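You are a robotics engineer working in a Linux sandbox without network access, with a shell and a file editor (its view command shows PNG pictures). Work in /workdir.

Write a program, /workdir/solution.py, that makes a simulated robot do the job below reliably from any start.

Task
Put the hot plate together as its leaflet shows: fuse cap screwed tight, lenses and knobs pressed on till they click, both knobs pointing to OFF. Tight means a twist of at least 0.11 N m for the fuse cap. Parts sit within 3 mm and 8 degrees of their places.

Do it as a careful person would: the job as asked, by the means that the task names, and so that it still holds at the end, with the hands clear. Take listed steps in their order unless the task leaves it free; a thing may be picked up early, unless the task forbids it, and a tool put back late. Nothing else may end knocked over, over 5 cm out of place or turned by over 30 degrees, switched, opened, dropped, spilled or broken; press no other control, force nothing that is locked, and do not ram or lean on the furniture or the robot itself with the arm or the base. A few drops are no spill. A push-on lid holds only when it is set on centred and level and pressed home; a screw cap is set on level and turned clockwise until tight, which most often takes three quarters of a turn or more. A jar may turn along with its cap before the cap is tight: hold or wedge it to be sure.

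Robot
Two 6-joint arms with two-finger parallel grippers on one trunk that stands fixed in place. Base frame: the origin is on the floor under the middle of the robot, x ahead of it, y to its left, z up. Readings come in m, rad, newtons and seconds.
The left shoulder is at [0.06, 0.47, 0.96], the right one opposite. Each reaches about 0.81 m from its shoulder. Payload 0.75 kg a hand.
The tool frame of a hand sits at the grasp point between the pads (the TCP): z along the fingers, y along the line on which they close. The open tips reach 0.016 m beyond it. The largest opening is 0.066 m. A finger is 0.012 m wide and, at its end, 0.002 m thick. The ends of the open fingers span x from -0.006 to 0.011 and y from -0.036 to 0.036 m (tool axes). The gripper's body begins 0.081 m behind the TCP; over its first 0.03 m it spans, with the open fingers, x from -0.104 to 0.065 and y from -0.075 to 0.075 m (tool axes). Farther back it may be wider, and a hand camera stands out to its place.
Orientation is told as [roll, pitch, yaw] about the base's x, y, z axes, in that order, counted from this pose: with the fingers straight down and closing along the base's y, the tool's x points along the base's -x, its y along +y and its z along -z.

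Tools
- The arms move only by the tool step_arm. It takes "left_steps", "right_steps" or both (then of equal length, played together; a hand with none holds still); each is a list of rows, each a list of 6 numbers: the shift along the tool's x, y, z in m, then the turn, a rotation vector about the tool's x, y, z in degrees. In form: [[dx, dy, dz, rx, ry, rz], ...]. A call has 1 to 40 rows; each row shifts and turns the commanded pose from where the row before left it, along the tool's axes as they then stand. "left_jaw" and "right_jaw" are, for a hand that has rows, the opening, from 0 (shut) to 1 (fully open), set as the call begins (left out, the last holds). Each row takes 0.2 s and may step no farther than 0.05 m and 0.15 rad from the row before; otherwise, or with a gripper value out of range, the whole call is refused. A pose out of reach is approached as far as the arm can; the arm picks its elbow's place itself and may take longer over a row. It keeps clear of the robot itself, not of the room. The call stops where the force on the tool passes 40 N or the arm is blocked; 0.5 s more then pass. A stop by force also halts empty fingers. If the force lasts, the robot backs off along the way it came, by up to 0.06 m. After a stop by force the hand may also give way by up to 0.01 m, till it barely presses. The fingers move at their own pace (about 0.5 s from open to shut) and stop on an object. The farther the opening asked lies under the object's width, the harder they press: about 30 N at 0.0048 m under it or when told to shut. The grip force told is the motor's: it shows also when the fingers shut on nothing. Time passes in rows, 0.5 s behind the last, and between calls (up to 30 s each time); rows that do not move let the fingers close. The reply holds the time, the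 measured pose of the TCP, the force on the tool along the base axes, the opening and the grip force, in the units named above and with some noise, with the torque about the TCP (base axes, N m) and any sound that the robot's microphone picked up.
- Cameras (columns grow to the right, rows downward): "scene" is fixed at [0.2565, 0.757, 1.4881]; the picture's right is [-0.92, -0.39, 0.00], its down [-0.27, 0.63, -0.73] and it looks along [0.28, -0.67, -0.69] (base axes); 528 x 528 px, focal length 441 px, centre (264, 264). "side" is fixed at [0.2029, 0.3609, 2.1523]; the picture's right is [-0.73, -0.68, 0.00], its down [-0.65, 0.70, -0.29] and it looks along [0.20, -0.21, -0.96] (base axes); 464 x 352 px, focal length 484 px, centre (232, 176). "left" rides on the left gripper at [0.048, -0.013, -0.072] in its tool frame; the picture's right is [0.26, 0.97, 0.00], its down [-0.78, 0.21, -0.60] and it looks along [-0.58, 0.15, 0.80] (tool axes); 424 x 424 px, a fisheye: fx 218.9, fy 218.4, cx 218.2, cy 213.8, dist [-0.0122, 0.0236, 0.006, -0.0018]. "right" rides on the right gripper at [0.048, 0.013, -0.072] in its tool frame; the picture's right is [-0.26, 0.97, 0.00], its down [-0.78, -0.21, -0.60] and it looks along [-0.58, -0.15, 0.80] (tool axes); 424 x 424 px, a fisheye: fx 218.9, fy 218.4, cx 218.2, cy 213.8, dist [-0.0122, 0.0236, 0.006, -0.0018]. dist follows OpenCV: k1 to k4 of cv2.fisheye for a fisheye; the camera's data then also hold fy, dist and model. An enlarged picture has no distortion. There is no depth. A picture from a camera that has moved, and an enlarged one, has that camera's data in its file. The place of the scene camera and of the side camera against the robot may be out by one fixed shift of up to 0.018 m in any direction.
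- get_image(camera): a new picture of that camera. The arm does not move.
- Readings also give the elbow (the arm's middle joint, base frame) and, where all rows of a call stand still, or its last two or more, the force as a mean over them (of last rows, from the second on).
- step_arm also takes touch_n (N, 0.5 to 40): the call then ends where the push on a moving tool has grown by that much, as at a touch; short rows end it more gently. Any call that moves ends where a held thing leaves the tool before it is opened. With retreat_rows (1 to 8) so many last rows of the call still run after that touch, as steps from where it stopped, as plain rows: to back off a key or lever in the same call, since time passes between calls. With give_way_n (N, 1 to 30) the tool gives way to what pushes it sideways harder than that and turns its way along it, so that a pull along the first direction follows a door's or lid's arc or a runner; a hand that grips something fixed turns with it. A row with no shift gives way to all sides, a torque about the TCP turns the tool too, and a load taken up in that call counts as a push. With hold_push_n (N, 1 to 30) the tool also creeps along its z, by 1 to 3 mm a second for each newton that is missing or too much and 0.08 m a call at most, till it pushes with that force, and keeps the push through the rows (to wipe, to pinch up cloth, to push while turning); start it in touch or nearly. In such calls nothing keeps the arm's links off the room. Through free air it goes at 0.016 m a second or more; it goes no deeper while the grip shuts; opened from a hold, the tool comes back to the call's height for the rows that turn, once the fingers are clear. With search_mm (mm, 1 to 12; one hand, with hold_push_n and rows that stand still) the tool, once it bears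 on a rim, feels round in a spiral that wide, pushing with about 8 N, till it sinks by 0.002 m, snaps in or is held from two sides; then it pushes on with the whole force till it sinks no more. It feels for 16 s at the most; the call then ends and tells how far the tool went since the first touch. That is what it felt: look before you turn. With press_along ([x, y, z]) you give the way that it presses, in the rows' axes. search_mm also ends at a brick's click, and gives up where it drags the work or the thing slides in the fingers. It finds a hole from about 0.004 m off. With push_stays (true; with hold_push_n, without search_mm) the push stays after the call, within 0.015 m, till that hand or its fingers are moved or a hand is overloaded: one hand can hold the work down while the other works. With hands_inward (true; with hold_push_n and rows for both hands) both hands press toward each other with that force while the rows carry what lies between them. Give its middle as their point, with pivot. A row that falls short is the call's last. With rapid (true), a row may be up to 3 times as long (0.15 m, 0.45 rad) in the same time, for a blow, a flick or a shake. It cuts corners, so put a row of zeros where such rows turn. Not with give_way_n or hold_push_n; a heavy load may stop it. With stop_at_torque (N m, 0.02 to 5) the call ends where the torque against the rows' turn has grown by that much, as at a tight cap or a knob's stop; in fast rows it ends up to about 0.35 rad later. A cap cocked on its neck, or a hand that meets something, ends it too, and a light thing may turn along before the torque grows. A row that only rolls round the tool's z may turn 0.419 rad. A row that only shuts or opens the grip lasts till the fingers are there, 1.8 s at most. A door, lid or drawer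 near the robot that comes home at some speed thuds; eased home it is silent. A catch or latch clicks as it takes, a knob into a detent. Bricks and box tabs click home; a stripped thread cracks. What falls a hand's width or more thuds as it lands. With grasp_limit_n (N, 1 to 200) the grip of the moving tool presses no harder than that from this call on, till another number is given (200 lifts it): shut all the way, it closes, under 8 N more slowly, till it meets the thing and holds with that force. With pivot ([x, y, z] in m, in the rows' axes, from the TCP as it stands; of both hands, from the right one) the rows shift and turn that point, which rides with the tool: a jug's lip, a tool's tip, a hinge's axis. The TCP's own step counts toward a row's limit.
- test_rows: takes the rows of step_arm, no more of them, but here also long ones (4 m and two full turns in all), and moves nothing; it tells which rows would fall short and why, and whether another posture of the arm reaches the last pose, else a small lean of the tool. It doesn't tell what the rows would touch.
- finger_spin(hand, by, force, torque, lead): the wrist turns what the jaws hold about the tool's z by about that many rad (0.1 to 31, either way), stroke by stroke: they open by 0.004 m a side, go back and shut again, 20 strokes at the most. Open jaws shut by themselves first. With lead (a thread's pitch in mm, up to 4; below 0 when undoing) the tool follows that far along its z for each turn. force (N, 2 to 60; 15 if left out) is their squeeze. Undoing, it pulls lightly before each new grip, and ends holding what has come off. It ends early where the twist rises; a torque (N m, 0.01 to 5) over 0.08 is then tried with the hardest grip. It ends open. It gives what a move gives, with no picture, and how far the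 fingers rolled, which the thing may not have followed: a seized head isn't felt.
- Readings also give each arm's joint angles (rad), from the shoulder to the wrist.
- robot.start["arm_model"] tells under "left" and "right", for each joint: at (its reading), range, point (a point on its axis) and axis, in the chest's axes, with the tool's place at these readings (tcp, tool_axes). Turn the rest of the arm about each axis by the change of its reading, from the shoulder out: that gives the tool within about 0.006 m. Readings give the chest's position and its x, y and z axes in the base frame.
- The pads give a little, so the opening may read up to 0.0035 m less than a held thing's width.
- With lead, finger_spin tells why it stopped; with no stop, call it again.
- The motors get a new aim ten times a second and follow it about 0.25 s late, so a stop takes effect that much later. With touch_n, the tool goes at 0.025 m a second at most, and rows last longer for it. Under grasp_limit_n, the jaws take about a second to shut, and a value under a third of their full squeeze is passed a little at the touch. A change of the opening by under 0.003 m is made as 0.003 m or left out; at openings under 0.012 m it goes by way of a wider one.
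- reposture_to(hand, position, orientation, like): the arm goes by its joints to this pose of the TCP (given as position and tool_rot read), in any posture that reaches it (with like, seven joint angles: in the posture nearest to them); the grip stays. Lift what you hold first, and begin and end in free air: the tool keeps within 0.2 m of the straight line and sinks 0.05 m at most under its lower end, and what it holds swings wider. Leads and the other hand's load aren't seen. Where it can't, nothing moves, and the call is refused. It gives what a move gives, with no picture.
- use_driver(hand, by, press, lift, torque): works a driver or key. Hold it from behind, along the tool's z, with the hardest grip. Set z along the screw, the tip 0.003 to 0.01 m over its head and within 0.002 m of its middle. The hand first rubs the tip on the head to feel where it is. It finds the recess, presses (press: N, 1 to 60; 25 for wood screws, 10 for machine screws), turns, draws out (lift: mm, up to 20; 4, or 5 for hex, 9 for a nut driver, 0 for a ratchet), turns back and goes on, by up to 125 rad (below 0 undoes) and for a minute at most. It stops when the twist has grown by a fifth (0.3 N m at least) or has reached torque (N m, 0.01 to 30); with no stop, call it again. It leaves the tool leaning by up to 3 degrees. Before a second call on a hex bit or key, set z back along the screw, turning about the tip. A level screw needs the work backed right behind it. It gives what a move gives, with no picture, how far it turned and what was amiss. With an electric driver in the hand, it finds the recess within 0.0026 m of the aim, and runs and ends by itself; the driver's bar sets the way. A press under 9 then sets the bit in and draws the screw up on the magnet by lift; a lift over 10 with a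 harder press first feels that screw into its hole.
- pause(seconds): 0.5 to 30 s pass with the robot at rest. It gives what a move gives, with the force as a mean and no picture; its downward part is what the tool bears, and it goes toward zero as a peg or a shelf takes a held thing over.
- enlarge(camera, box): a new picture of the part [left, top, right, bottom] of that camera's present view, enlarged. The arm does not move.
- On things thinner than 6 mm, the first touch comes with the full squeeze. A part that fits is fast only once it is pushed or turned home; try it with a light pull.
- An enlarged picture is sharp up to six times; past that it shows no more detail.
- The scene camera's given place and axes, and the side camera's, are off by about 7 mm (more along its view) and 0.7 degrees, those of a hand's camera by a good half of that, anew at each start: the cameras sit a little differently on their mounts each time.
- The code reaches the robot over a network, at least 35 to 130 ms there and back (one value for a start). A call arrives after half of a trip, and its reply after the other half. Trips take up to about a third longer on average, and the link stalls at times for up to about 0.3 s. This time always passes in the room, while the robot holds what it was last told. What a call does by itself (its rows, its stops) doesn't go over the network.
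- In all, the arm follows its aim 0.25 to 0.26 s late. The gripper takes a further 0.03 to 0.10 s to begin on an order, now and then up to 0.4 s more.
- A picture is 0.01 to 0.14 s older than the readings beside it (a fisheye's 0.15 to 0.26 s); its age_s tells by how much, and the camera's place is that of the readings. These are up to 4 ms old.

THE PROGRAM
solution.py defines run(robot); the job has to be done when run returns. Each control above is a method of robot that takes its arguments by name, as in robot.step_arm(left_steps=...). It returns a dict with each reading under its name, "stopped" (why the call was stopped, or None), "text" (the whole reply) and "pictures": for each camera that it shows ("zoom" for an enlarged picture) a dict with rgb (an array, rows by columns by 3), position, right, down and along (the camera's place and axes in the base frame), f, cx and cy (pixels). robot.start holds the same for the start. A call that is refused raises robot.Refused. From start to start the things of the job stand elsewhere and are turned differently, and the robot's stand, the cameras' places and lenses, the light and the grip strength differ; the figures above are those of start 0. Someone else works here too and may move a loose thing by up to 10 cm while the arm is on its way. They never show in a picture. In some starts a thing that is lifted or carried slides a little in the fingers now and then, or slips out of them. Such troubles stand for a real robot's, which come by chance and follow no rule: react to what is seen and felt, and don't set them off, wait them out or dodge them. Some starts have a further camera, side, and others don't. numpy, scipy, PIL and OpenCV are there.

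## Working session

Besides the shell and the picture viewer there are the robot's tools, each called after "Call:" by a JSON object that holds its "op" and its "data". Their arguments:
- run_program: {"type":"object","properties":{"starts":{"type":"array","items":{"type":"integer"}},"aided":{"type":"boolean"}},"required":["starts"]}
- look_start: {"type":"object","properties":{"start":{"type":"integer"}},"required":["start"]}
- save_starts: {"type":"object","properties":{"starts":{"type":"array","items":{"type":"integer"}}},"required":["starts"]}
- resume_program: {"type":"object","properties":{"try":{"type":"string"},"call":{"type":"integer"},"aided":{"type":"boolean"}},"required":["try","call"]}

Start 0 reads:
clock: 0.0
left_position: [0.2692, 0.1041, 1.0633]
left_tool_rot: [0.012, 0.009, -0.005]
left_contact_force: [0.6, 0.4, 0.7]
left_torque: [-0.03, 0.0, 0.02]
left_grip_width: 0.0661
left_finger_force: 0.0
left_joint angles: [1.051, 0.227, 0.0, 1.264, 0.002, 1.667, 1.045]
left_elbow: [0.122, 0.3611, 1.2391]
right_position: [0.3242, -0.1396, 1.0591]
right_tool_rot: [-0.012, 0.009, 0.003]
right_contact_force: [-0.2, -0.3, -0.4]
right_torque: [0.0, -0.04, 0.02]
right_grip_width: 0.0661
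right_finger_force: 0.1
right_joint angles: [0.897, 0.232, 0.0, 1.271, 0.0, 1.655, 0.892]
right_elbow: [0.139, -0.3709, 1.2381]
chest position: [0.0001, 0.0001, 0.9601]
chest axes: [[1.0, 0.0, 0.0], [0.0, 1.0, 0.0], [0.0, 0.0, 1.0]]
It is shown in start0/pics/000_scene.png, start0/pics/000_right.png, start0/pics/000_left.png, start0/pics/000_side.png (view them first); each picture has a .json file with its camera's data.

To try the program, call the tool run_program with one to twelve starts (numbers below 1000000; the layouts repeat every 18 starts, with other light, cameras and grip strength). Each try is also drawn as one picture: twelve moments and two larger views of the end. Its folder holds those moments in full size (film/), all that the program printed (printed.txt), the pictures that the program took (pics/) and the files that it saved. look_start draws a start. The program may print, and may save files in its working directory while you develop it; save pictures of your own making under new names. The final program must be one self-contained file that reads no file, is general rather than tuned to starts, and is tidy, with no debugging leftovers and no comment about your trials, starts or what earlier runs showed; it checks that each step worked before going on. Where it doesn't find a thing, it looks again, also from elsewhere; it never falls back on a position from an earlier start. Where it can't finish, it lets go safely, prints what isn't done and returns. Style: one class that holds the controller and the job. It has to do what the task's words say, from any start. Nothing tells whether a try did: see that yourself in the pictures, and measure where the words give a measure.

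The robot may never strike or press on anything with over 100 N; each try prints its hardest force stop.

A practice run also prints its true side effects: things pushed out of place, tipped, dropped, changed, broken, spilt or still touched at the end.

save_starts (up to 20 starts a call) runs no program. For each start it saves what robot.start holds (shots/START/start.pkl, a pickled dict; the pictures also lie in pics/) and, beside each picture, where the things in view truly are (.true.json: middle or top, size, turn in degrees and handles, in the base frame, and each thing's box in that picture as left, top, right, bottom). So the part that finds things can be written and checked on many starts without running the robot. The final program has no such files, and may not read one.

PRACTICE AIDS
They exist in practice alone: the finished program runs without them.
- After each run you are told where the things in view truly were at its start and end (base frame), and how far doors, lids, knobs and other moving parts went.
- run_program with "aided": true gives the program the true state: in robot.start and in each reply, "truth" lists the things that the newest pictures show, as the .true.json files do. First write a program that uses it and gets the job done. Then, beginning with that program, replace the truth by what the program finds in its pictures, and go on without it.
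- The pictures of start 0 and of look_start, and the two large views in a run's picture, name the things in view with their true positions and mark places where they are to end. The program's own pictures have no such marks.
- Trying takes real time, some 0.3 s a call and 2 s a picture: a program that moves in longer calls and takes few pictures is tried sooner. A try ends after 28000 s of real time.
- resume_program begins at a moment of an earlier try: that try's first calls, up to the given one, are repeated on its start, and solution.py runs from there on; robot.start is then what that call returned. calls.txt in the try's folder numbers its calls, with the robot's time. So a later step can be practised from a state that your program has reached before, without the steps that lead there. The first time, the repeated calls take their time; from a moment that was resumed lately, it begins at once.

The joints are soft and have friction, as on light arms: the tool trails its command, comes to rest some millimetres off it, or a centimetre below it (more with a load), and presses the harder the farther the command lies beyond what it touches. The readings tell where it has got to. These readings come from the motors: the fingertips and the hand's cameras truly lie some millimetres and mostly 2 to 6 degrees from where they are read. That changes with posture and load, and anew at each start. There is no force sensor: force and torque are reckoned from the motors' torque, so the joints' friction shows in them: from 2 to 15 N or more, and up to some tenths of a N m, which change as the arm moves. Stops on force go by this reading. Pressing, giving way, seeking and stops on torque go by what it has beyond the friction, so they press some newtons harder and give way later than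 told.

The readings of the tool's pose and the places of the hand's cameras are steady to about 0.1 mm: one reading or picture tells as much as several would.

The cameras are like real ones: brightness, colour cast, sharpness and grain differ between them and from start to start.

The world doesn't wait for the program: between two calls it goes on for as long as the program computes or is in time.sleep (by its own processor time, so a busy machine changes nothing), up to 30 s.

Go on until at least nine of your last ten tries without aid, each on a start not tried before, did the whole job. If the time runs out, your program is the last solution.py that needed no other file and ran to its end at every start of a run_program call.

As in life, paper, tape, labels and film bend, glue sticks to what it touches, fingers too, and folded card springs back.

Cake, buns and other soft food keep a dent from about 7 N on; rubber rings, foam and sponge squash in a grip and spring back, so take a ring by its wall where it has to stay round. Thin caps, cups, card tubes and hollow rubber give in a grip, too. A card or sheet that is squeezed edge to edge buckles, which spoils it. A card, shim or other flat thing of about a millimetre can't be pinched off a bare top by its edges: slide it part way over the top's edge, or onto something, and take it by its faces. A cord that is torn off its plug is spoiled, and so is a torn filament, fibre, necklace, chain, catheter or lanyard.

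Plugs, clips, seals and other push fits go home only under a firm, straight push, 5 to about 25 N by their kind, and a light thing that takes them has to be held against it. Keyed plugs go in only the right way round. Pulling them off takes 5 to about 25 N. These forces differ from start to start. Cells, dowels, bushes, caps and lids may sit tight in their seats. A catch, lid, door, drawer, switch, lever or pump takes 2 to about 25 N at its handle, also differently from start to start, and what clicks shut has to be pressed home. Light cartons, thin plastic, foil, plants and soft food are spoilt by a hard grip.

```bash
cd /workdir; ls -laR . | head -50; cat start0/pics/*.json; nproc; free -g; python3 -c "import cv2, numpy, scipy; print(cv2.__version__, numpy.__version__, scipy.__version__)"; python3 --version
```

```text
.:
total 16
drwxr-xr-x  4 agent agent 4096 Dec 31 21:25 .
drwxr-xr-x 22 root  root  4096 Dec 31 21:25 ..
drwxr-xr-x  2 agent agent 4096 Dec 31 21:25 pics
drwxr-xr-x  3 agent agent 4096 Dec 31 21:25 start0

./pics:
total 8
drwxr-xr-x 2 agent agent 4096 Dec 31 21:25 .
drwxr-xr-x 4 agent agent 4096 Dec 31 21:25 ..

./start0:
total 12
drwxr-xr-x 3 agent agent 4096 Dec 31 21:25 .
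drwxr-xr-x 4 agent agent 4096 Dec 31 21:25 ..
drwxr-xr-x 2 agent agent 4096 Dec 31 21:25 pics

./start0/pics:
total 1288
drwxr-xr-x 2 agent agent   4096 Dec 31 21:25 .
drwxr-xr-x 3 agent agent   4096 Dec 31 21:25 ..
-rw-r--r-- 1 agent agent    272 Jan  1  1970 000_left.json
-rw-r--r-- 1 agent agent 267326 Jan  1  1970 000_left.png
-rw-r--r-- 1 agent agent    275 Jan  1  1970 000_right.json
-rw-r--r-- 1 agent agent 278860 Jan  1  1970 000_right.png
-rw-r--r-- 1 agent agent    198 Jan  1  1970 000_scene.json
-rw-r--r-- 1 agent agent 453664 Jan  1  1970 000_scene.png
-rw-r--r-- 1 agent agent    198 Jan  1  1970 000_side.json
-rw-r--r-- 1 agent agent 284331 Jan  1  1970 000_side.png
{"position": [0.2222, 0.0912, 1.1363], "right": [-0.2515, 0.9677, 0.0158], "down": [0.7823, 0.1936, 0.5922], "along": [0.57, 0.1613, -0.8057], "f": 218.9, "cx": 218.2, "cy": 213.8, "fy": 218.4, "dist": [-0.0122, 0.0236, 0.006, -0.0018], "model": "fisheye", "age_s": 0.184}{"position": [0.2762, -0.1259, 1.132], "right": [0.2524, 0.9675, -0.0131], "down": [0.7822, -0.196, 0.5915], "along": [0.5697, -0.1596, -0.8062], "f": 218.9, "cx": 218.2, "cy": 213.8, "fy": 218.4, "dist": [-0.0122, 0.0236, 0.006, -0.0018], "model": "fisheye", "age_s": 0.236}{"position": [0.2565, 0.757, 1.4881], "right": [-0.9211, -0.3894, 0.0], "down": [-0.2669, 0.6313, -0.7282], "along": [0.2836, -0.6707, -0.6853], "f": 440.7, "cx": 264.0, "cy": 264.0, "age_s": 0.039}{"position": [0.2029, 0.3609, 2.1523], "right": [-0.7315, -0.6818, 0.0], "down": [-0.6526, 0.7001, -0.2898], "along": [0.1976, -0.212, -0.9571], "f": 483.6, "cx": 232.0, "cy": 176.0, "age_s": 0.018}2
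               total        used        free      shared  buff/cache   available
Mem:               3           0           3           0           0           3
Swap:              0           0           0
4.12.0 2.3.5 1.16.1
Python 3.13.15
```

View /workdir/start0/pics/000_scene.png

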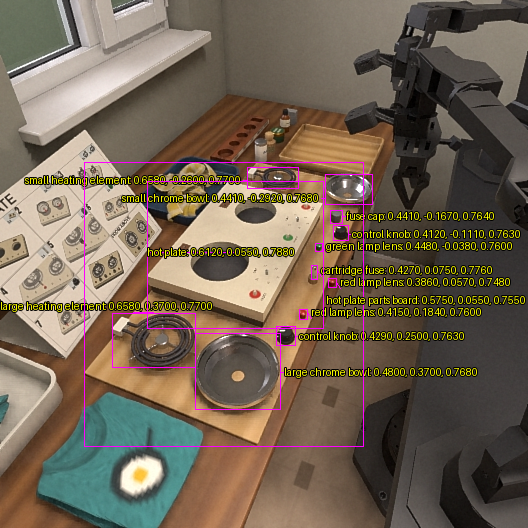

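View /workdir/start0/pics/000_right.png

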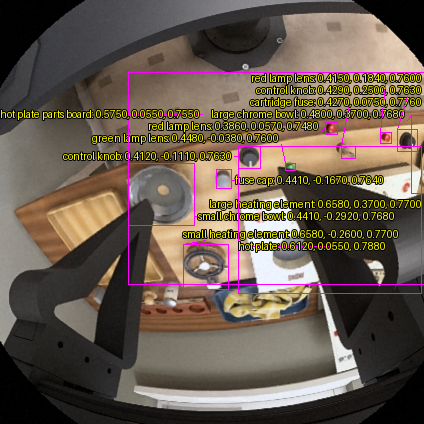

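View /workdir/start0/pics/000_left.png

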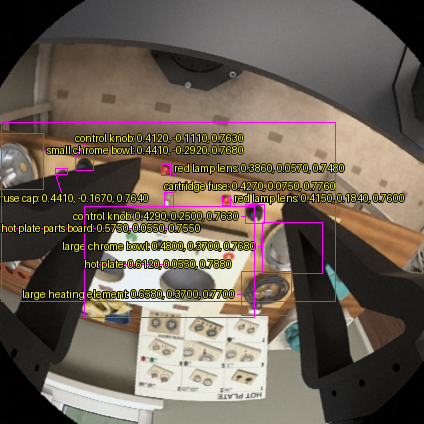

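View /workdir/start0/pics/000_side.png

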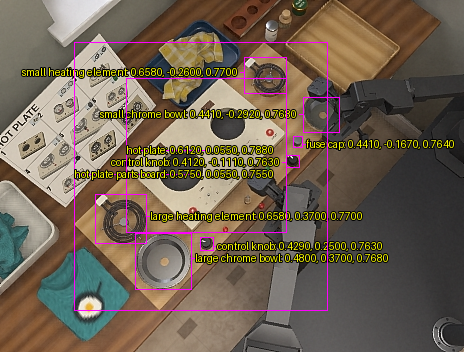

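Call:
{"op": "save_starts", "data": {"starts": [0,1,2,3,4,5,6,7,8,9,10,11,12,13,14,15,16,17]}}

```text
shots/0: start.pkl, pics/000_scene.true.json, pics/000_right.true.json, pics/000_left.true.json, pics/000_side.true.json
shots/1: start.pkl, pics/000_scene.true.json, pics/000_right.true.json, pics/000_left.true.json, pics/000_side.true.json
shots/2: start.pkl, pics/000_scene.true.json, pics/000_right.true.json, pics/000_left.true.json, pics/000_side.true.json
shots/3: start.pkl, pics/000_scene.true.json, pics/000_right.true.json, pics/000_left.true.json, pics/000_side.true.json
shots/4: start.pkl, pics/000_scene.true.json, pics/000_right.true.json, pics/000_left.true.json, pics/000_side.true.json
shots/5: start.pkl, pics/000_scene.true.json, pics/000_right.true.json, pics/000_left.true.json, pics/000_side.true.json
shots/6: start.pkl, pics/000_scene.true.json, pics/000_right.true.json, pics/000_left.true.json, pics/000_side.true.json
shots/7: start.pkl, pics/000_scene.true.json, pics/000_right.true.json, pics/000_left.true.json, pics/000_side.true.json
shots/8: start.pkl, pics/000_scene.true.json, pics/000_right.true.json, pics/000_left.true.json, pics/000_side.true.json
shots/9: start.pkl, pics/000_scene.true.json, pics/000_right.true.json, pics/000_left.true.json, pics/000_side.true.json
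shots/10: start.pkl, pics/000_scene.true.json, pics/000_right.true.json, pics/000_left.true.json, pics/000_side.true.json
shots/11: start.pkl, pics/000_scene.true.json, pics/000_right.true.json, pics/000_left.true.json, pics/000_side.true.json
shots/12: start.pkl, pics/000_scene.true.json, pics/000_right.true.json, pics/000_left.true.json, pics/000_side.true.json
shots/13: start.pkl, pics/000_scene.true.json, pics/000_right.true.json, pics/000_left.true.json, pics/000_side.true.json
shots/14: start.pkl, pics/000_scene.true.json, pics/000_right.true.json, pics/000_left.true.json, pics/000_side.true.json
shots/15: start.pkl, pics/000_scene.true.json, pics/000_right.true.json, pics/000_left.true.json, pics/000_side.true.json
shots/16: start.pkl, pics/000_scene.true.json, pics/000_right.true.json, pics/000_left.true.json, pics/000_side.true.json
shots/17: start.pkl, pics/000_scene.true.json, pics/000_right.true.json, pics/000_left.true.json, pics/000_side.true.json
```

```bash
cd /workdir; cat > solution.py <<'EOF'
import numpy as np
from PIL import Image
def run(robot):
    s = robot.start
    for k,v in s.items():
        if k not in ('pictures',):
            print(k, v)
    print(dir(robot))
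    for cam, boxes in (('scene', [[0,120,180,370],[0,130,100,230],[60,130,160,230],[0,200,100,300],[60,200,160,300],[0,270,100,370],[140,180,330,340],[230,180,330,280],[230,240,330,340],[100,300,200,400],[180,320,290,430],[280,180,380,280],[280,250,380,350],[240,140,330,230]]), ('left', [[130,300,280,410]])):
        for b in boxes:
            r = robot.enlarge(camera=cam, box=b)
            print(r['text'])
            print({k:(v.shape if hasattr(v,'shape') else v) for k,v in r['pictures']['zoom'].items()})
EOF
```

```text
(no output)
```

Call:
{"op": "run_program", "data": {"starts": [0], "aided": true}}

```text
start 0: the program ran to its end; ended at 2 s after 15 calls; force stops 0; side effects: none; picture: runs/002_start0/film.png
truly, at the start (base frame, m): large chrome bowl middle [0.48, 0.37, 0.768], turned -90.0 degrees; large heating element middle [0.658, 0.37, 0.77], turned -90.0 degrees; small chrome bowl middle [0.441, -0.292, 0.768], turned 57.0 degrees; small heating element middle [0.658, -0.26, 0.77], turned -90.0 degrees; cartridge fuse middle [0.427, 0.075, 0.776], turned -90.0 degrees; control knob middle [0.429, 0.25, 0.763], turned -65.0 degrees; control knob middle [0.412, -0.111, 0.763], turned -98.0 degrees; red lamp lens middle [0.415, 0.184, 0.76], turned -25.0 degrees; red lamp lens middle [0.386, 0.057, 0.748], turned 20.0 degrees; green lamp lens middle [0.448, -0.038, 0.76], turned 92.0 degrees; fuse cap middle [0.441, -0.167, 0.764], turned 58.0 degrees; hot plate middle [0.612, 0.055, 0.788], turned -90.0 degrees; hot plate parts board middle [0.575, 0.055, 0.755], turned -90.0 degrees
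truly, at the end (base frame, m): large chrome bowl middle [0.48, 0.37, 0.768], turned -90.0 degrees; large heating element middle [0.658, 0.37, 0.77], turned -90.0 degrees; small chrome bowl middle [0.441, -0.292, 0.768], turned 57.0 degrees; small heating element middle [0.658, -0.26, 0.77], turned -90.0 degrees; cartridge fuse middle [0.427, 0.075, 0.776], turned -90.0 degrees; control knob middle [0.429, 0.25, 0.763], turned -65.0 degrees; control knob middle [0.412, -0.111, 0.763], turned -98.0 degrees; red lamp lens middle [0.415, 0.184, 0.76], turned -25.0 degrees; red lamp lens middle [0.386, 0.057, 0.748], turned 20.0 degrees; green lamp lens middle [0.448, -0.038, 0.76], turned 92.0 degrees; fuse cap middle [0.441, -0.167, 0.764], turned 58.0 degrees; hot plate middle [0.612, 0.055, 0.788], turned -90.0 degrees; hot plate parts board middle [0.575, 0.055, 0.755], turned -90.0 degrees
'f': 2327.0, 'cx': 1393.9, 'cy': 707.5, 'age_s': 0.024, 'rgb': (528, 528, 3)}
5.28 times; it has an f, cx and cy of its own
{'position': (3,), 'right': (3,), 'down': (3,), 'along': (3,), 'f': 2327.0, 'cx': 1077.1, 'cy': 707.5, 'age_s': 0.031, 'rgb': (528, 528, 3)}
5.28 times; it has an f, cx and cy of its own
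{'position': (3,), 'right': (3,), 'down': (3,), 'along': (3,), 'f': 2327.0, 'cx': 1393.9, 'cy': 337.9, 'age_s': 0.027, 'rgb': (528, 528, 3)}
5.28 times; it has an f, cx and cy of its own
{'position': (3,), 'right': (3,), 'down': (3,), 'along': (3,), 'f': 2327.0, 'cx': 1077.1, 'cy': 337.9, 'age_s': 0.046, 'rgb': (528, 528, 3)}
5.28 times; it has an f, cx and cy of its own
{'position': (3,), 'right': (3,), 'down': (3,), 'along': (3,), 'f': 2327.0, 'cx': 1393.9, 'cy': -31.7, 'age_s': 0.029, 'rgb': (528, 528, 3)}
2.78 times; it has an f, cx and cy of its own
{'position': (3,), 'right': (3,), 'down': (3,), 'along': (3,), 'f': 1224.8, 'cx': 344.6, 'cy': 275.1, 'age_s': 0.035, 'rgb': (528, 528, 3)}
5.28 times; it has an f, cx and cy of its own
{'position': (3,), 'right': (3,), 'down': (3,), 'along': (3,), 'f': 2327.0, 'cx': 179.5, 'cy': 443.5, 'age_s': 0.051, 'rgb': (528, 528, 3)}
5.28 times; it has an f, cx and cy of its own
{'position': (3,), 'right': (3,), 'down': (3,), 'along': (3,), 'f': 2327.0, 'cx': 179.5, 'cy': 126.7, 'age_s': 0.047, 'rgb': (528, 528, 3)}
5.28 times; it has an f, cx and cy of its own
{'position': (3,), 'right': (3,), 'down': (3,), 'along': (3,), 'f': 2327.0, 'cx': 865.9, 'cy': -190.1, 'age_s': 0.02, 'rgb': (528, 528, 3)}
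4.80 times; it has an f, cx and cy of its own
{'position': (3,), 'right': (3,), 'down': (3,), 'along': (3,), 'f': 2115.5, 'cx': 403.2, 'cy': -268.8, 'age_s': 0.039, 'rgb': (528, 528, 3)}
5.28 times; it has an f, cx and cy of its own
{'position': (3,), 'right': (3,), 'down': (3,), 'along': (3,), 'f': 2327.0, 'cx': -84.5, 'cy': 443.5, 'age_s': 0.045, 'rgb': (528, 528, 3)}
5.28 times; it has an f, cx and cy of its own
{'position': (3,), 'right': (3,), 'down': (3,), 'along': (3,), 'f': 2327.0, 'cx': -84.5, 'cy': 73.9, 'age_s': 0.032, 'rgb': (528, 528, 3)}
5.87 times; it has an f, cx and cy of its own
{'position': (3,), 'right': (3,), 'down': (3,), 'along': (3,), 'f': 2585.6, 'cx': 140.8, 'cy': 727.5, 'age_s': 0.028, 'rgb': (528, 528, 3)}
1.93 times; it has an f, cx and cy of its own
{'position': (3,), 'right': (3,), 'down': (3,), 'along': (3,), 'f': 422.8, 'cx': 253.1, 'cy': -159.0, 'age_s': 0.203, 'rgb': (424, 424, 3)}
```

```bash
cd /workdir; ls -R runs | head -80; cat runs/002_start0/printed.txt | head -60; cat runs/002_start0/calls.txt; cat shots/0/pics/000_scene.true.json; ls shots/0/pics
```

```text
runs:
002_start0

runs/002_start0:
calls.txt
film
film.png
pics
printed.txt
solution.py

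runs/002_start0/film:
00_0s.png
01_0s.png
02_0s.png
03_0s.png
04_0s.png
05_0s.png
06_2s.png
07_2s.png
08_2s.png
09_2s.png
10_2s.png
11_2s.png

runs/002_start0/pics:
000_left.json
000_left.png
000_right.json
000_right.png
000_scene.json
000_scene.png
000_side.json
000_side.png
001_zoom.json
001_zoom.png
002_zoom.json
002_zoom.png
003_zoom.json
003_zoom.png
004_zoom.json
004_zoom.png
005_zoom.json
005_zoom.png
006_zoom.json
006_zoom.png
007_zoom.json
007_zoom.png
008_zoom.json
008_zoom.png
009_zoom.json
009_zoom.png
010_zoom.json
010_zoom.png
011_zoom.json
011_zoom.png
012_zoom.json
012_zoom.png
013_zoom.json
013_zoom.png
014_zoom.json
014_zoom.png
015_zoom.json
015_zoom.png
stopped None
text clock: 0.0
left_position: [0.2692, 0.1041, 1.0633]
left_tool_rot: [0.012, 0.009, -0.005]
left_contact_force: [0.6, 0.4, 0.7]
left_torque: [-0.03, 0.0, 0.02]
left_grip_width: 0.0661
left_finger_force: 0.0
left_joint angles: [1.051, 0.227, 0.0, 1.264, 0.002, 1.667, 1.045]
left_elbow: [0.122, 0.3611, 1.2391]
right_position: [0.3242, -0.1396, 1.0591]
right_tool_rot: [-0.012, 0.009, 0.003]
right_contact_force: [-0.2, -0.3, -0.4]
right_torque: [0.0, -0.04, 0.02]
right_grip_width: 0.0661
right_finger_force: 0.1
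right_joint angles: [0.897, 0.232, 0.0, 1.271, 0.0, 1.655, 0.892]
right_elbow: [0.139, -0.3709, 1.2381]
chest position: [0.0001, 0.0001, 0.9601]
chest axes: [[1.0, 0.0, 0.0], [0.0, 1.0, 0.0], [0.0, 0.0, 1.0]]
clock 0.0
left_position [0.2692, 0.1041, 1.0633]
left_tool_rot [0.012, 0.009, -0.005]
left_contact_force [0.6, 0.4, 0.7]
left_torque [-0.03, 0.0, 0.02]
left_grip_width 0.0661
left_finger_force 0.0
left_joint angles [1.051, 0.227, 0.0, 1.264, 0.002, 1.667, 1.045]
left_elbow [0.122, 0.3611, 1.2391]
right_position [0.3242, -0.1396, 1.0591]
right_tool_rot [-0.012, 0.009, 0.003]
right_contact_force [-0.2, -0.3, -0.4]
right_torque [0.0, -0.04, 0.02]
right_grip_width 0.0661
right_finger_force 0.1
right_joint angles [0.897, 0.232, 0.0, 1.271, 0.0, 1.655, 0.892]
right_elbow [0.139, -0.3709, 1.2381]
chest position [0.0001, 0.0001, 0.9601]
chest axes [[1.0, 0.0, 0.0], [0.0, 1.0, 0.0], [0.0, 0.0, 1.0]]
truth [{'name': 'large chrome bowl', 'centre': [0.48, 0.37, 0.768], 'size': [0.153, 0.153, 0.032], 'yaw': -90.0, 'tilt': 0, 'foot_top_z': [0.752, 0.784]}, {'name': 'large heating element', 'centre': [0.658, 0.37, 0.77], 'size': [0.129, 0.176, 0.032], 'yaw': -90.0, 'tilt': 0, 'foot_top_z': [0.754, 0.786]}, {'name': 'small chrome bowl', 'centre': [0.441, -0.292, 0.768], 'size': [0.129, 0.129, 0.032], 'yaw': 57.0, 'tilt': 0, 'foot_top_z': [0.752, 0.784]}, {'name': 'small heating element', 'centre': [0.658, -0.26, 0.77], 'size': [0.106, 0.152, 0.032], 'yaw': -90.0, 'tilt': 0, 'foot_top_z': [0.754, 0.786]}, {'name': 'cartridge fuse', 'centre': [0.427, 0.075, 0.776], 'size': [0.01, 0.01, 0.048], 'yaw': -90.0, 'tilt': 0, 'foot_top_z': [0.752, 0.8]}, {'name': 'control knob', 'centre': [0.429, 0.25, 0.763], 'size': [0.035, 0.035, 0.022], 'yaw': -65.0, 'tilt': 0, 'foot_top_z': [0.752, 0.774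]}, {'name': 'control knob', 'centre': [0.412, -0.111, 0.763], 'size': [0.035, 0.035, 0.022], 'yaw': -98.0, 'tilt': 0, 'foot_top_z': [0.752, 0.774]}, {'name': 'red lamp lens', 'centre': [0.415, 0.184, 0.76], 'size': [0.016, 0.016, 0.016], 'yaw': -25.0, 'tilt': 0, 'foot_top_z': [0.752, 0.768]}, {'name': 'red lamp lens', 'centre': [0.386, 0.057, 0.748], 'size': [0.016, 0.016, 0.016], 'yaw': 20.0, 'tilt': 0, 'foot_top_z': [0.74, 0.756]}, {'name': 'green lamp lens', 'centre': [0.448, -0.038, 0.76], 'size': [0.016, 0.016, 0.016], 'yaw': 92.0, 'tilt': 0, 'foot_top_z': [0.752, 0.768]}, {'name': 'fuse cap', 'centre': [0.441, -0.167, 0.764], 'size': [0.027, 0.027, 0.025], 'yaw': 58.0, 'tilt': 0, 'foot_top_z': [0.752, 0.777]}, {'name': 'hot plate', 'centre': [0.612, 0.055, 0.788], 'size': [0.4, 0.272, 0.072], 'yaw': -90.0, 'tilt': 0, 'foot_top_z': [0.752, 0.824]}, {'name': 'hot plate parts board', 'centre': [0.575, 0.055, 0.755], 'size': [0.84, 0.36, 0.03], 'yaw': -90.0, 'tilt': 0, 'foot_top_z': [0.74, 0.77]}]
arm_model {'left': {'at': [1.05034, 0.22654, 0.0, 1.26327, 0.00209, 1.66766, 1.0451], 'range': [[-3.05433, 3.05433], [-1.81514, 1.22173], [0.0, 0.0], [0.03491, 3.10669], [-3.05433, 3.05433], [-1.8326, 2.19911], [-3.05433, 3.05433]], 'point': [[0.06, 0.47, -0.048], [0.06, 0.47, 0.0], [0.06, 0.47, 0.0], [0.1224, 0.3612, 0.279], [0.2215, 0.1882, 0.2951], [0.2711, 0.1018, 0.3032], [0.2701, 0.1031, 0.1985]], 'axis': [[0.0, 0.0, -1.0], [0.8676, 0.4973, 0.0], [0.0, 0.0, 0.0], [0.8676, 0.4973, 0.0], [-0.4957, 0.8647, -0.0808], [0.8676, 0.4972, -0.0021], [0.0098, -0.0128, 0.9999]], 'slides': [False, False, False, False, False, False, False], 'tcp': [0.2692, 0.1043, 0.1035], 'tool_axes': [[-1.0, 0.0045, 0.009], [0.0046, 0.9999, 0.0127], [-0.009, 0.0128, -0.9999]]}, 'right': {'at': [0.89658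, 0.2323, 0.0, 1.26973, 0.00017, 1.65527, 0.89239], 'range': [[-3.05433, 3.05433], [-1.81514, 1.22173], [0.0, 0.0], [0.03491, 3.10669], [-3.05433, 3.05433], [-1.8326, 2.19911], [-3.05433, 3.05433]], 'point': [[0.06, -0.47, -0.0481], [0.06, -0.47, 0.0], [0.06, -0.47, 0.0], [0.1393, -0.3708, 0.2782], [0.2638, -0.2149, 0.292], [0.3261, -0.137, 0.2988], [0.3251, -0.1382, 0.1941]], 'axis': [[0.0, 0.0, 1.0], [-0.7812, 0.6242, 0.0], [0.0, 0.0, 0.0], [-0.7812, 0.6242, 0.0], [0.6228, 0.7794, 0.0687], [-0.7813, 0.6242, 0.0002], [-0.0099, -0.0121, -0.9999]], 'slides': [False, False, False, False, False, False, False], 'tcp': [0.3242, -0.1394, 0.0991], 'tool_axes': [[-1.0, -0.0035, 0.0092], [-0.0036, 0.9999, -0.012], [-0.0091, -0.0121, -0.9999]]}}
['Refused', '__class__', '__copy__', '__deepcopy__', '__delattr__', '__dict__', '__dir__', '__doc__', '__eq__', '__firstlineno__', '__format__', '__ge__', '__getattr__', '__getattribute__', '__getstate__', '__gt__', '__hash__', '__init__', '__init_subclass__', '__le__', '__lt__', '__module__', '__ne__', '__new__', '__reduce__', '__reduce_ex__', '__repr__', '__setattr__', '__sizeof__', '__static_attributes__', '__str__', '__subclasshook__', '__weakref__', '_answer', '_n', 'start']
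2.11 times; it has an f, cx and cy of its own
{'position': (3,), 'right': (3,), 'down': (3,), 'along': (3,), 'f': 930.8, 'cx': 557.6, 'cy': 304.1, 'age_s': 0.052, 'rgb': (528, 528, 3)}
5.28 times; it has an f, cx and cy of its own
{'position': (3,), 'right': (3,), 'down': (3,), 'along': (3,), 'f': 2327.0, 'cx': 1393.9, 'cy': 707.5, 'age_s': 0.024, 'rgb': (528, 528, 3)}
5.28 times; it has an f, cx and cy of its own
{'position': (3,), 'right': (3,), 'down': (3,), 'along': (3,), 'f': 2327.0, 'cx': 1077.1, 'cy': 707.5, 'age_s': 0.031, 'rgb': (528, 528, 3)}
5.28 times; it has an f, cx and cy of its own
{'position': (3,), 'right': (3,), 'down': (3,), 'along': (3,), 'f': 2327.0, 'cx': 1393.9, 'cy': 337.9, 'age_s': 0.027, 'rgb': (528, 528, 3)}
5.28 times; it has an f, cx and cy of its own
{'position': (3,), 'right': (3,), 'down': (3,), 'along': (3,), 'f': 2327.0, 'cx': 1077.1, 'cy': 337.9, 'age_s': 0.046, 'rgb': (528, 528, 3)}
5.28 times; it has an f, cx and cy of its own
{'position': (3,), 'right': (3,), 'down': (3,), 'along': (3,), 'f': 2327.0, 'cx': 1393.9, 'cy': -31.7, 'age_s': 0.029, 'rgb': (528, 528, 3)}
2.78 times; it has an f, cx and cy of its own
{'position': (3,), 'right': (3,), 'down': (3,), 'along': (3,), 'f': 1224.8, 'cx': 344.6, 'cy': 275.1, 'age_s': 0.035, 'rgb': (528, 528, 3)}
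5.28 times; it has an f, cx and cy of its own
{'position': (3,), 'right': (3,), 'down': (3,), 'along': (3,), 'f': 2327.0, 'cx': 179.5, 'cy': 443.5, 'age_s': 0.051, 'rgb': (528, 528, 3)}
5.28 times; it has an f, cx and cy of its own
{'position': (3,), 'right': (3,), 'down': (3,), 'along': (3,), 'f': 2327.0, 'cx': 179.5, 'cy': 126.7, 'age_s': 0.047, 'rgb': (528, 528, 3)}
1 0.1 s enlarge
2 0.2 s enlarge
3 0.4 s enlarge
4 0.5 s enlarge
5 0.6 s enlarge
6 0.8 s enlarge
7 0.9 s enlarge
8 1.1 s enlarge
9 1.2 s enlarge
10 1.3 s enlarge
11 1.4 s enlarge
12 1.6 s enlarge
13 1.7 s enlarge
14 1.8 s enlarge
15 2.0 s enlarge
{"time_s": 0.0, "things": [{"name": "large chrome bowl", "centre": [0.48, 0.37, 0.768], "size": [0.153, 0.153, 0.032], "yaw": -90.0, "tilt": 0, "foot_top_z": [0.752, 0.784], "box": [195, 333, 280, 409]}, {"name": "large heating element", "centre": [0.658, 0.37, 0.77], "size": [0.129, 0.176, 0.032], "yaw": -90.0, "tilt": 0, "foot_top_z": [0.754, 0.786], "box": [112, 313, 195, 367]}, {"name": "small chrome bowl", "centre": [0.441, -0.292, 0.768], "size": [0.129, 0.129, 0.032], "yaw": 57.0, "tilt": 0, "foot_top_z": [0.752, 0.784], "box": [325, 174, 372, 204]}, {"name": "small heating element", "centre": [0.658, -0.26, 0.77], "size": [0.106, 0.152, 0.032], "yaw": -90.0, "tilt": 0, "foot_top_z": [0.754, 0.786], "box": [247, 167, 298, 188]}, {"name": "cartridge fuse", "centre": [0.427, 0.075, 0.776], "size": [0.01, 0.01, 0.048], "yaw": -90.0, "tilt": 0, "foot_top_z": [0.752, 0.8], "box": [311, 265, 317, 279]}, {"name": "control knob", "centre": [0.429, 0.25, 0.763], "size": [0.035, 0.035, 0.022], "yaw": -65.0, "tilt": 0, "foot_top_z": [0.752, 0.774], "box": [276, 326, 295, 345]}, {"name": "control knob", "centre": [0.412, -0.111, 0.763], "size": [0.035, 0.035, 0.022], "yaw":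 -98.0, "tilt": 0, "foot_top_z": [0.752, 0.774], "box": [333, 225, 348, 240]}, {"name": "red lamp lens", "centre": [0.415, 0.184, 0.76], "size": [0.016, 0.016, 0.016], "yaw": -25.0, "tilt": 0, "foot_top_z": [0.752, 0.768], "box": [299, 309, 307, 319]}, {"name": "red lamp lens", "centre": [0.386, 0.057, 0.748], "size": [0.016, 0.016, 0.016], "yaw": 20.0, "tilt": 0, "foot_top_z": [0.74, 0.756], "box": [328, 278, 336, 287]}, {"name": "green lamp lens", "centre": [0.448, -0.038, 0.76], "size": [0.016, 0.016, 0.016], "yaw": 92.0, "tilt": 0, "foot_top_z": [0.752, 0.768], "box": [315, 243, 322, 251]}, {"name": "fuse cap", "centre": [0.441, -0.167, 0.764], "size": [0.027, 0.027, 0.025], "yaw": 58.0, "tilt": 0, "foot_top_z": [0.752, 0.777], "box": [330, 210, 342, 223]}, {"name": "hot plate", "centre": [0.612, 0.055, 0.788], "size": [0.4, 0.272, 0.072], "yaw": -90.0, "tilt": 0, "foot_top_z": [0.752, 0.824], "box": [147, 181, 323, 328]}, {"name": "hot plate parts board", "centre": [0.575, 0.055, 0.755], "size": [0.84, 0.36, 0.03], "yaw": -90.0, "tilt": 0, "foot_top_z": [0.74, 0.77], "box": [84, 162, 363, 446]}]}000_left.json
000_left.png
000_left.true.json
000_right.json
000_right.png
000_right.true.json
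000_scene.json
000_scene.png
000_scene.true.json
000_side.json
000_side.png
000_side.true.json
```

```bash
cd /workdir; mkdir -p tmp; cat > mont.py <<'EOF'
import sys, numpy as np
from PIL import Image, ImageDraw
def montage(files, out, cols=3, size=None, label=True):
    ims=[Image.open(f).convert('RGB') for f in files]
    if size: ims=[im.resize((size, int(size*im.height/im.width)), Image.LANCZOS) for im in ims]
    w=max(i.width for i in ims); h=max(i.height for i in ims)
    rows=(len(ims)+cols-1)//cols
    M=Image.new('RGB',(w*cols,h*rows))
    d=ImageDraw.Draw(M)
    for k,im in enumerate(ims):
        M.paste(im,((k%cols)*w,(k//cols)*h))
        if label: d.text(((k%cols)*w+3,(k//cols)*h+3), '/'.join(files[k].split('/')[-3:]).replace('pics/',''), fill=(255,255,0))
    M.save(out)
if __name__=='__main__':
    out=sys.argv[1]; cols=int(sys.argv[2]); size=int(sys.argv[3])
    montage(sys.argv[4:], out, cols, size or None)
EOF
P=runs/002_start0/pics; python3 mont.py tmp/a.png 3 0 $P/00[1-6]_zoom.png;  python3 mont.py tmp/b.png 3 0 $P/00[7-9]_zoom.png $P/01[0-5]_zoom.png
```

```text
(no output)
```

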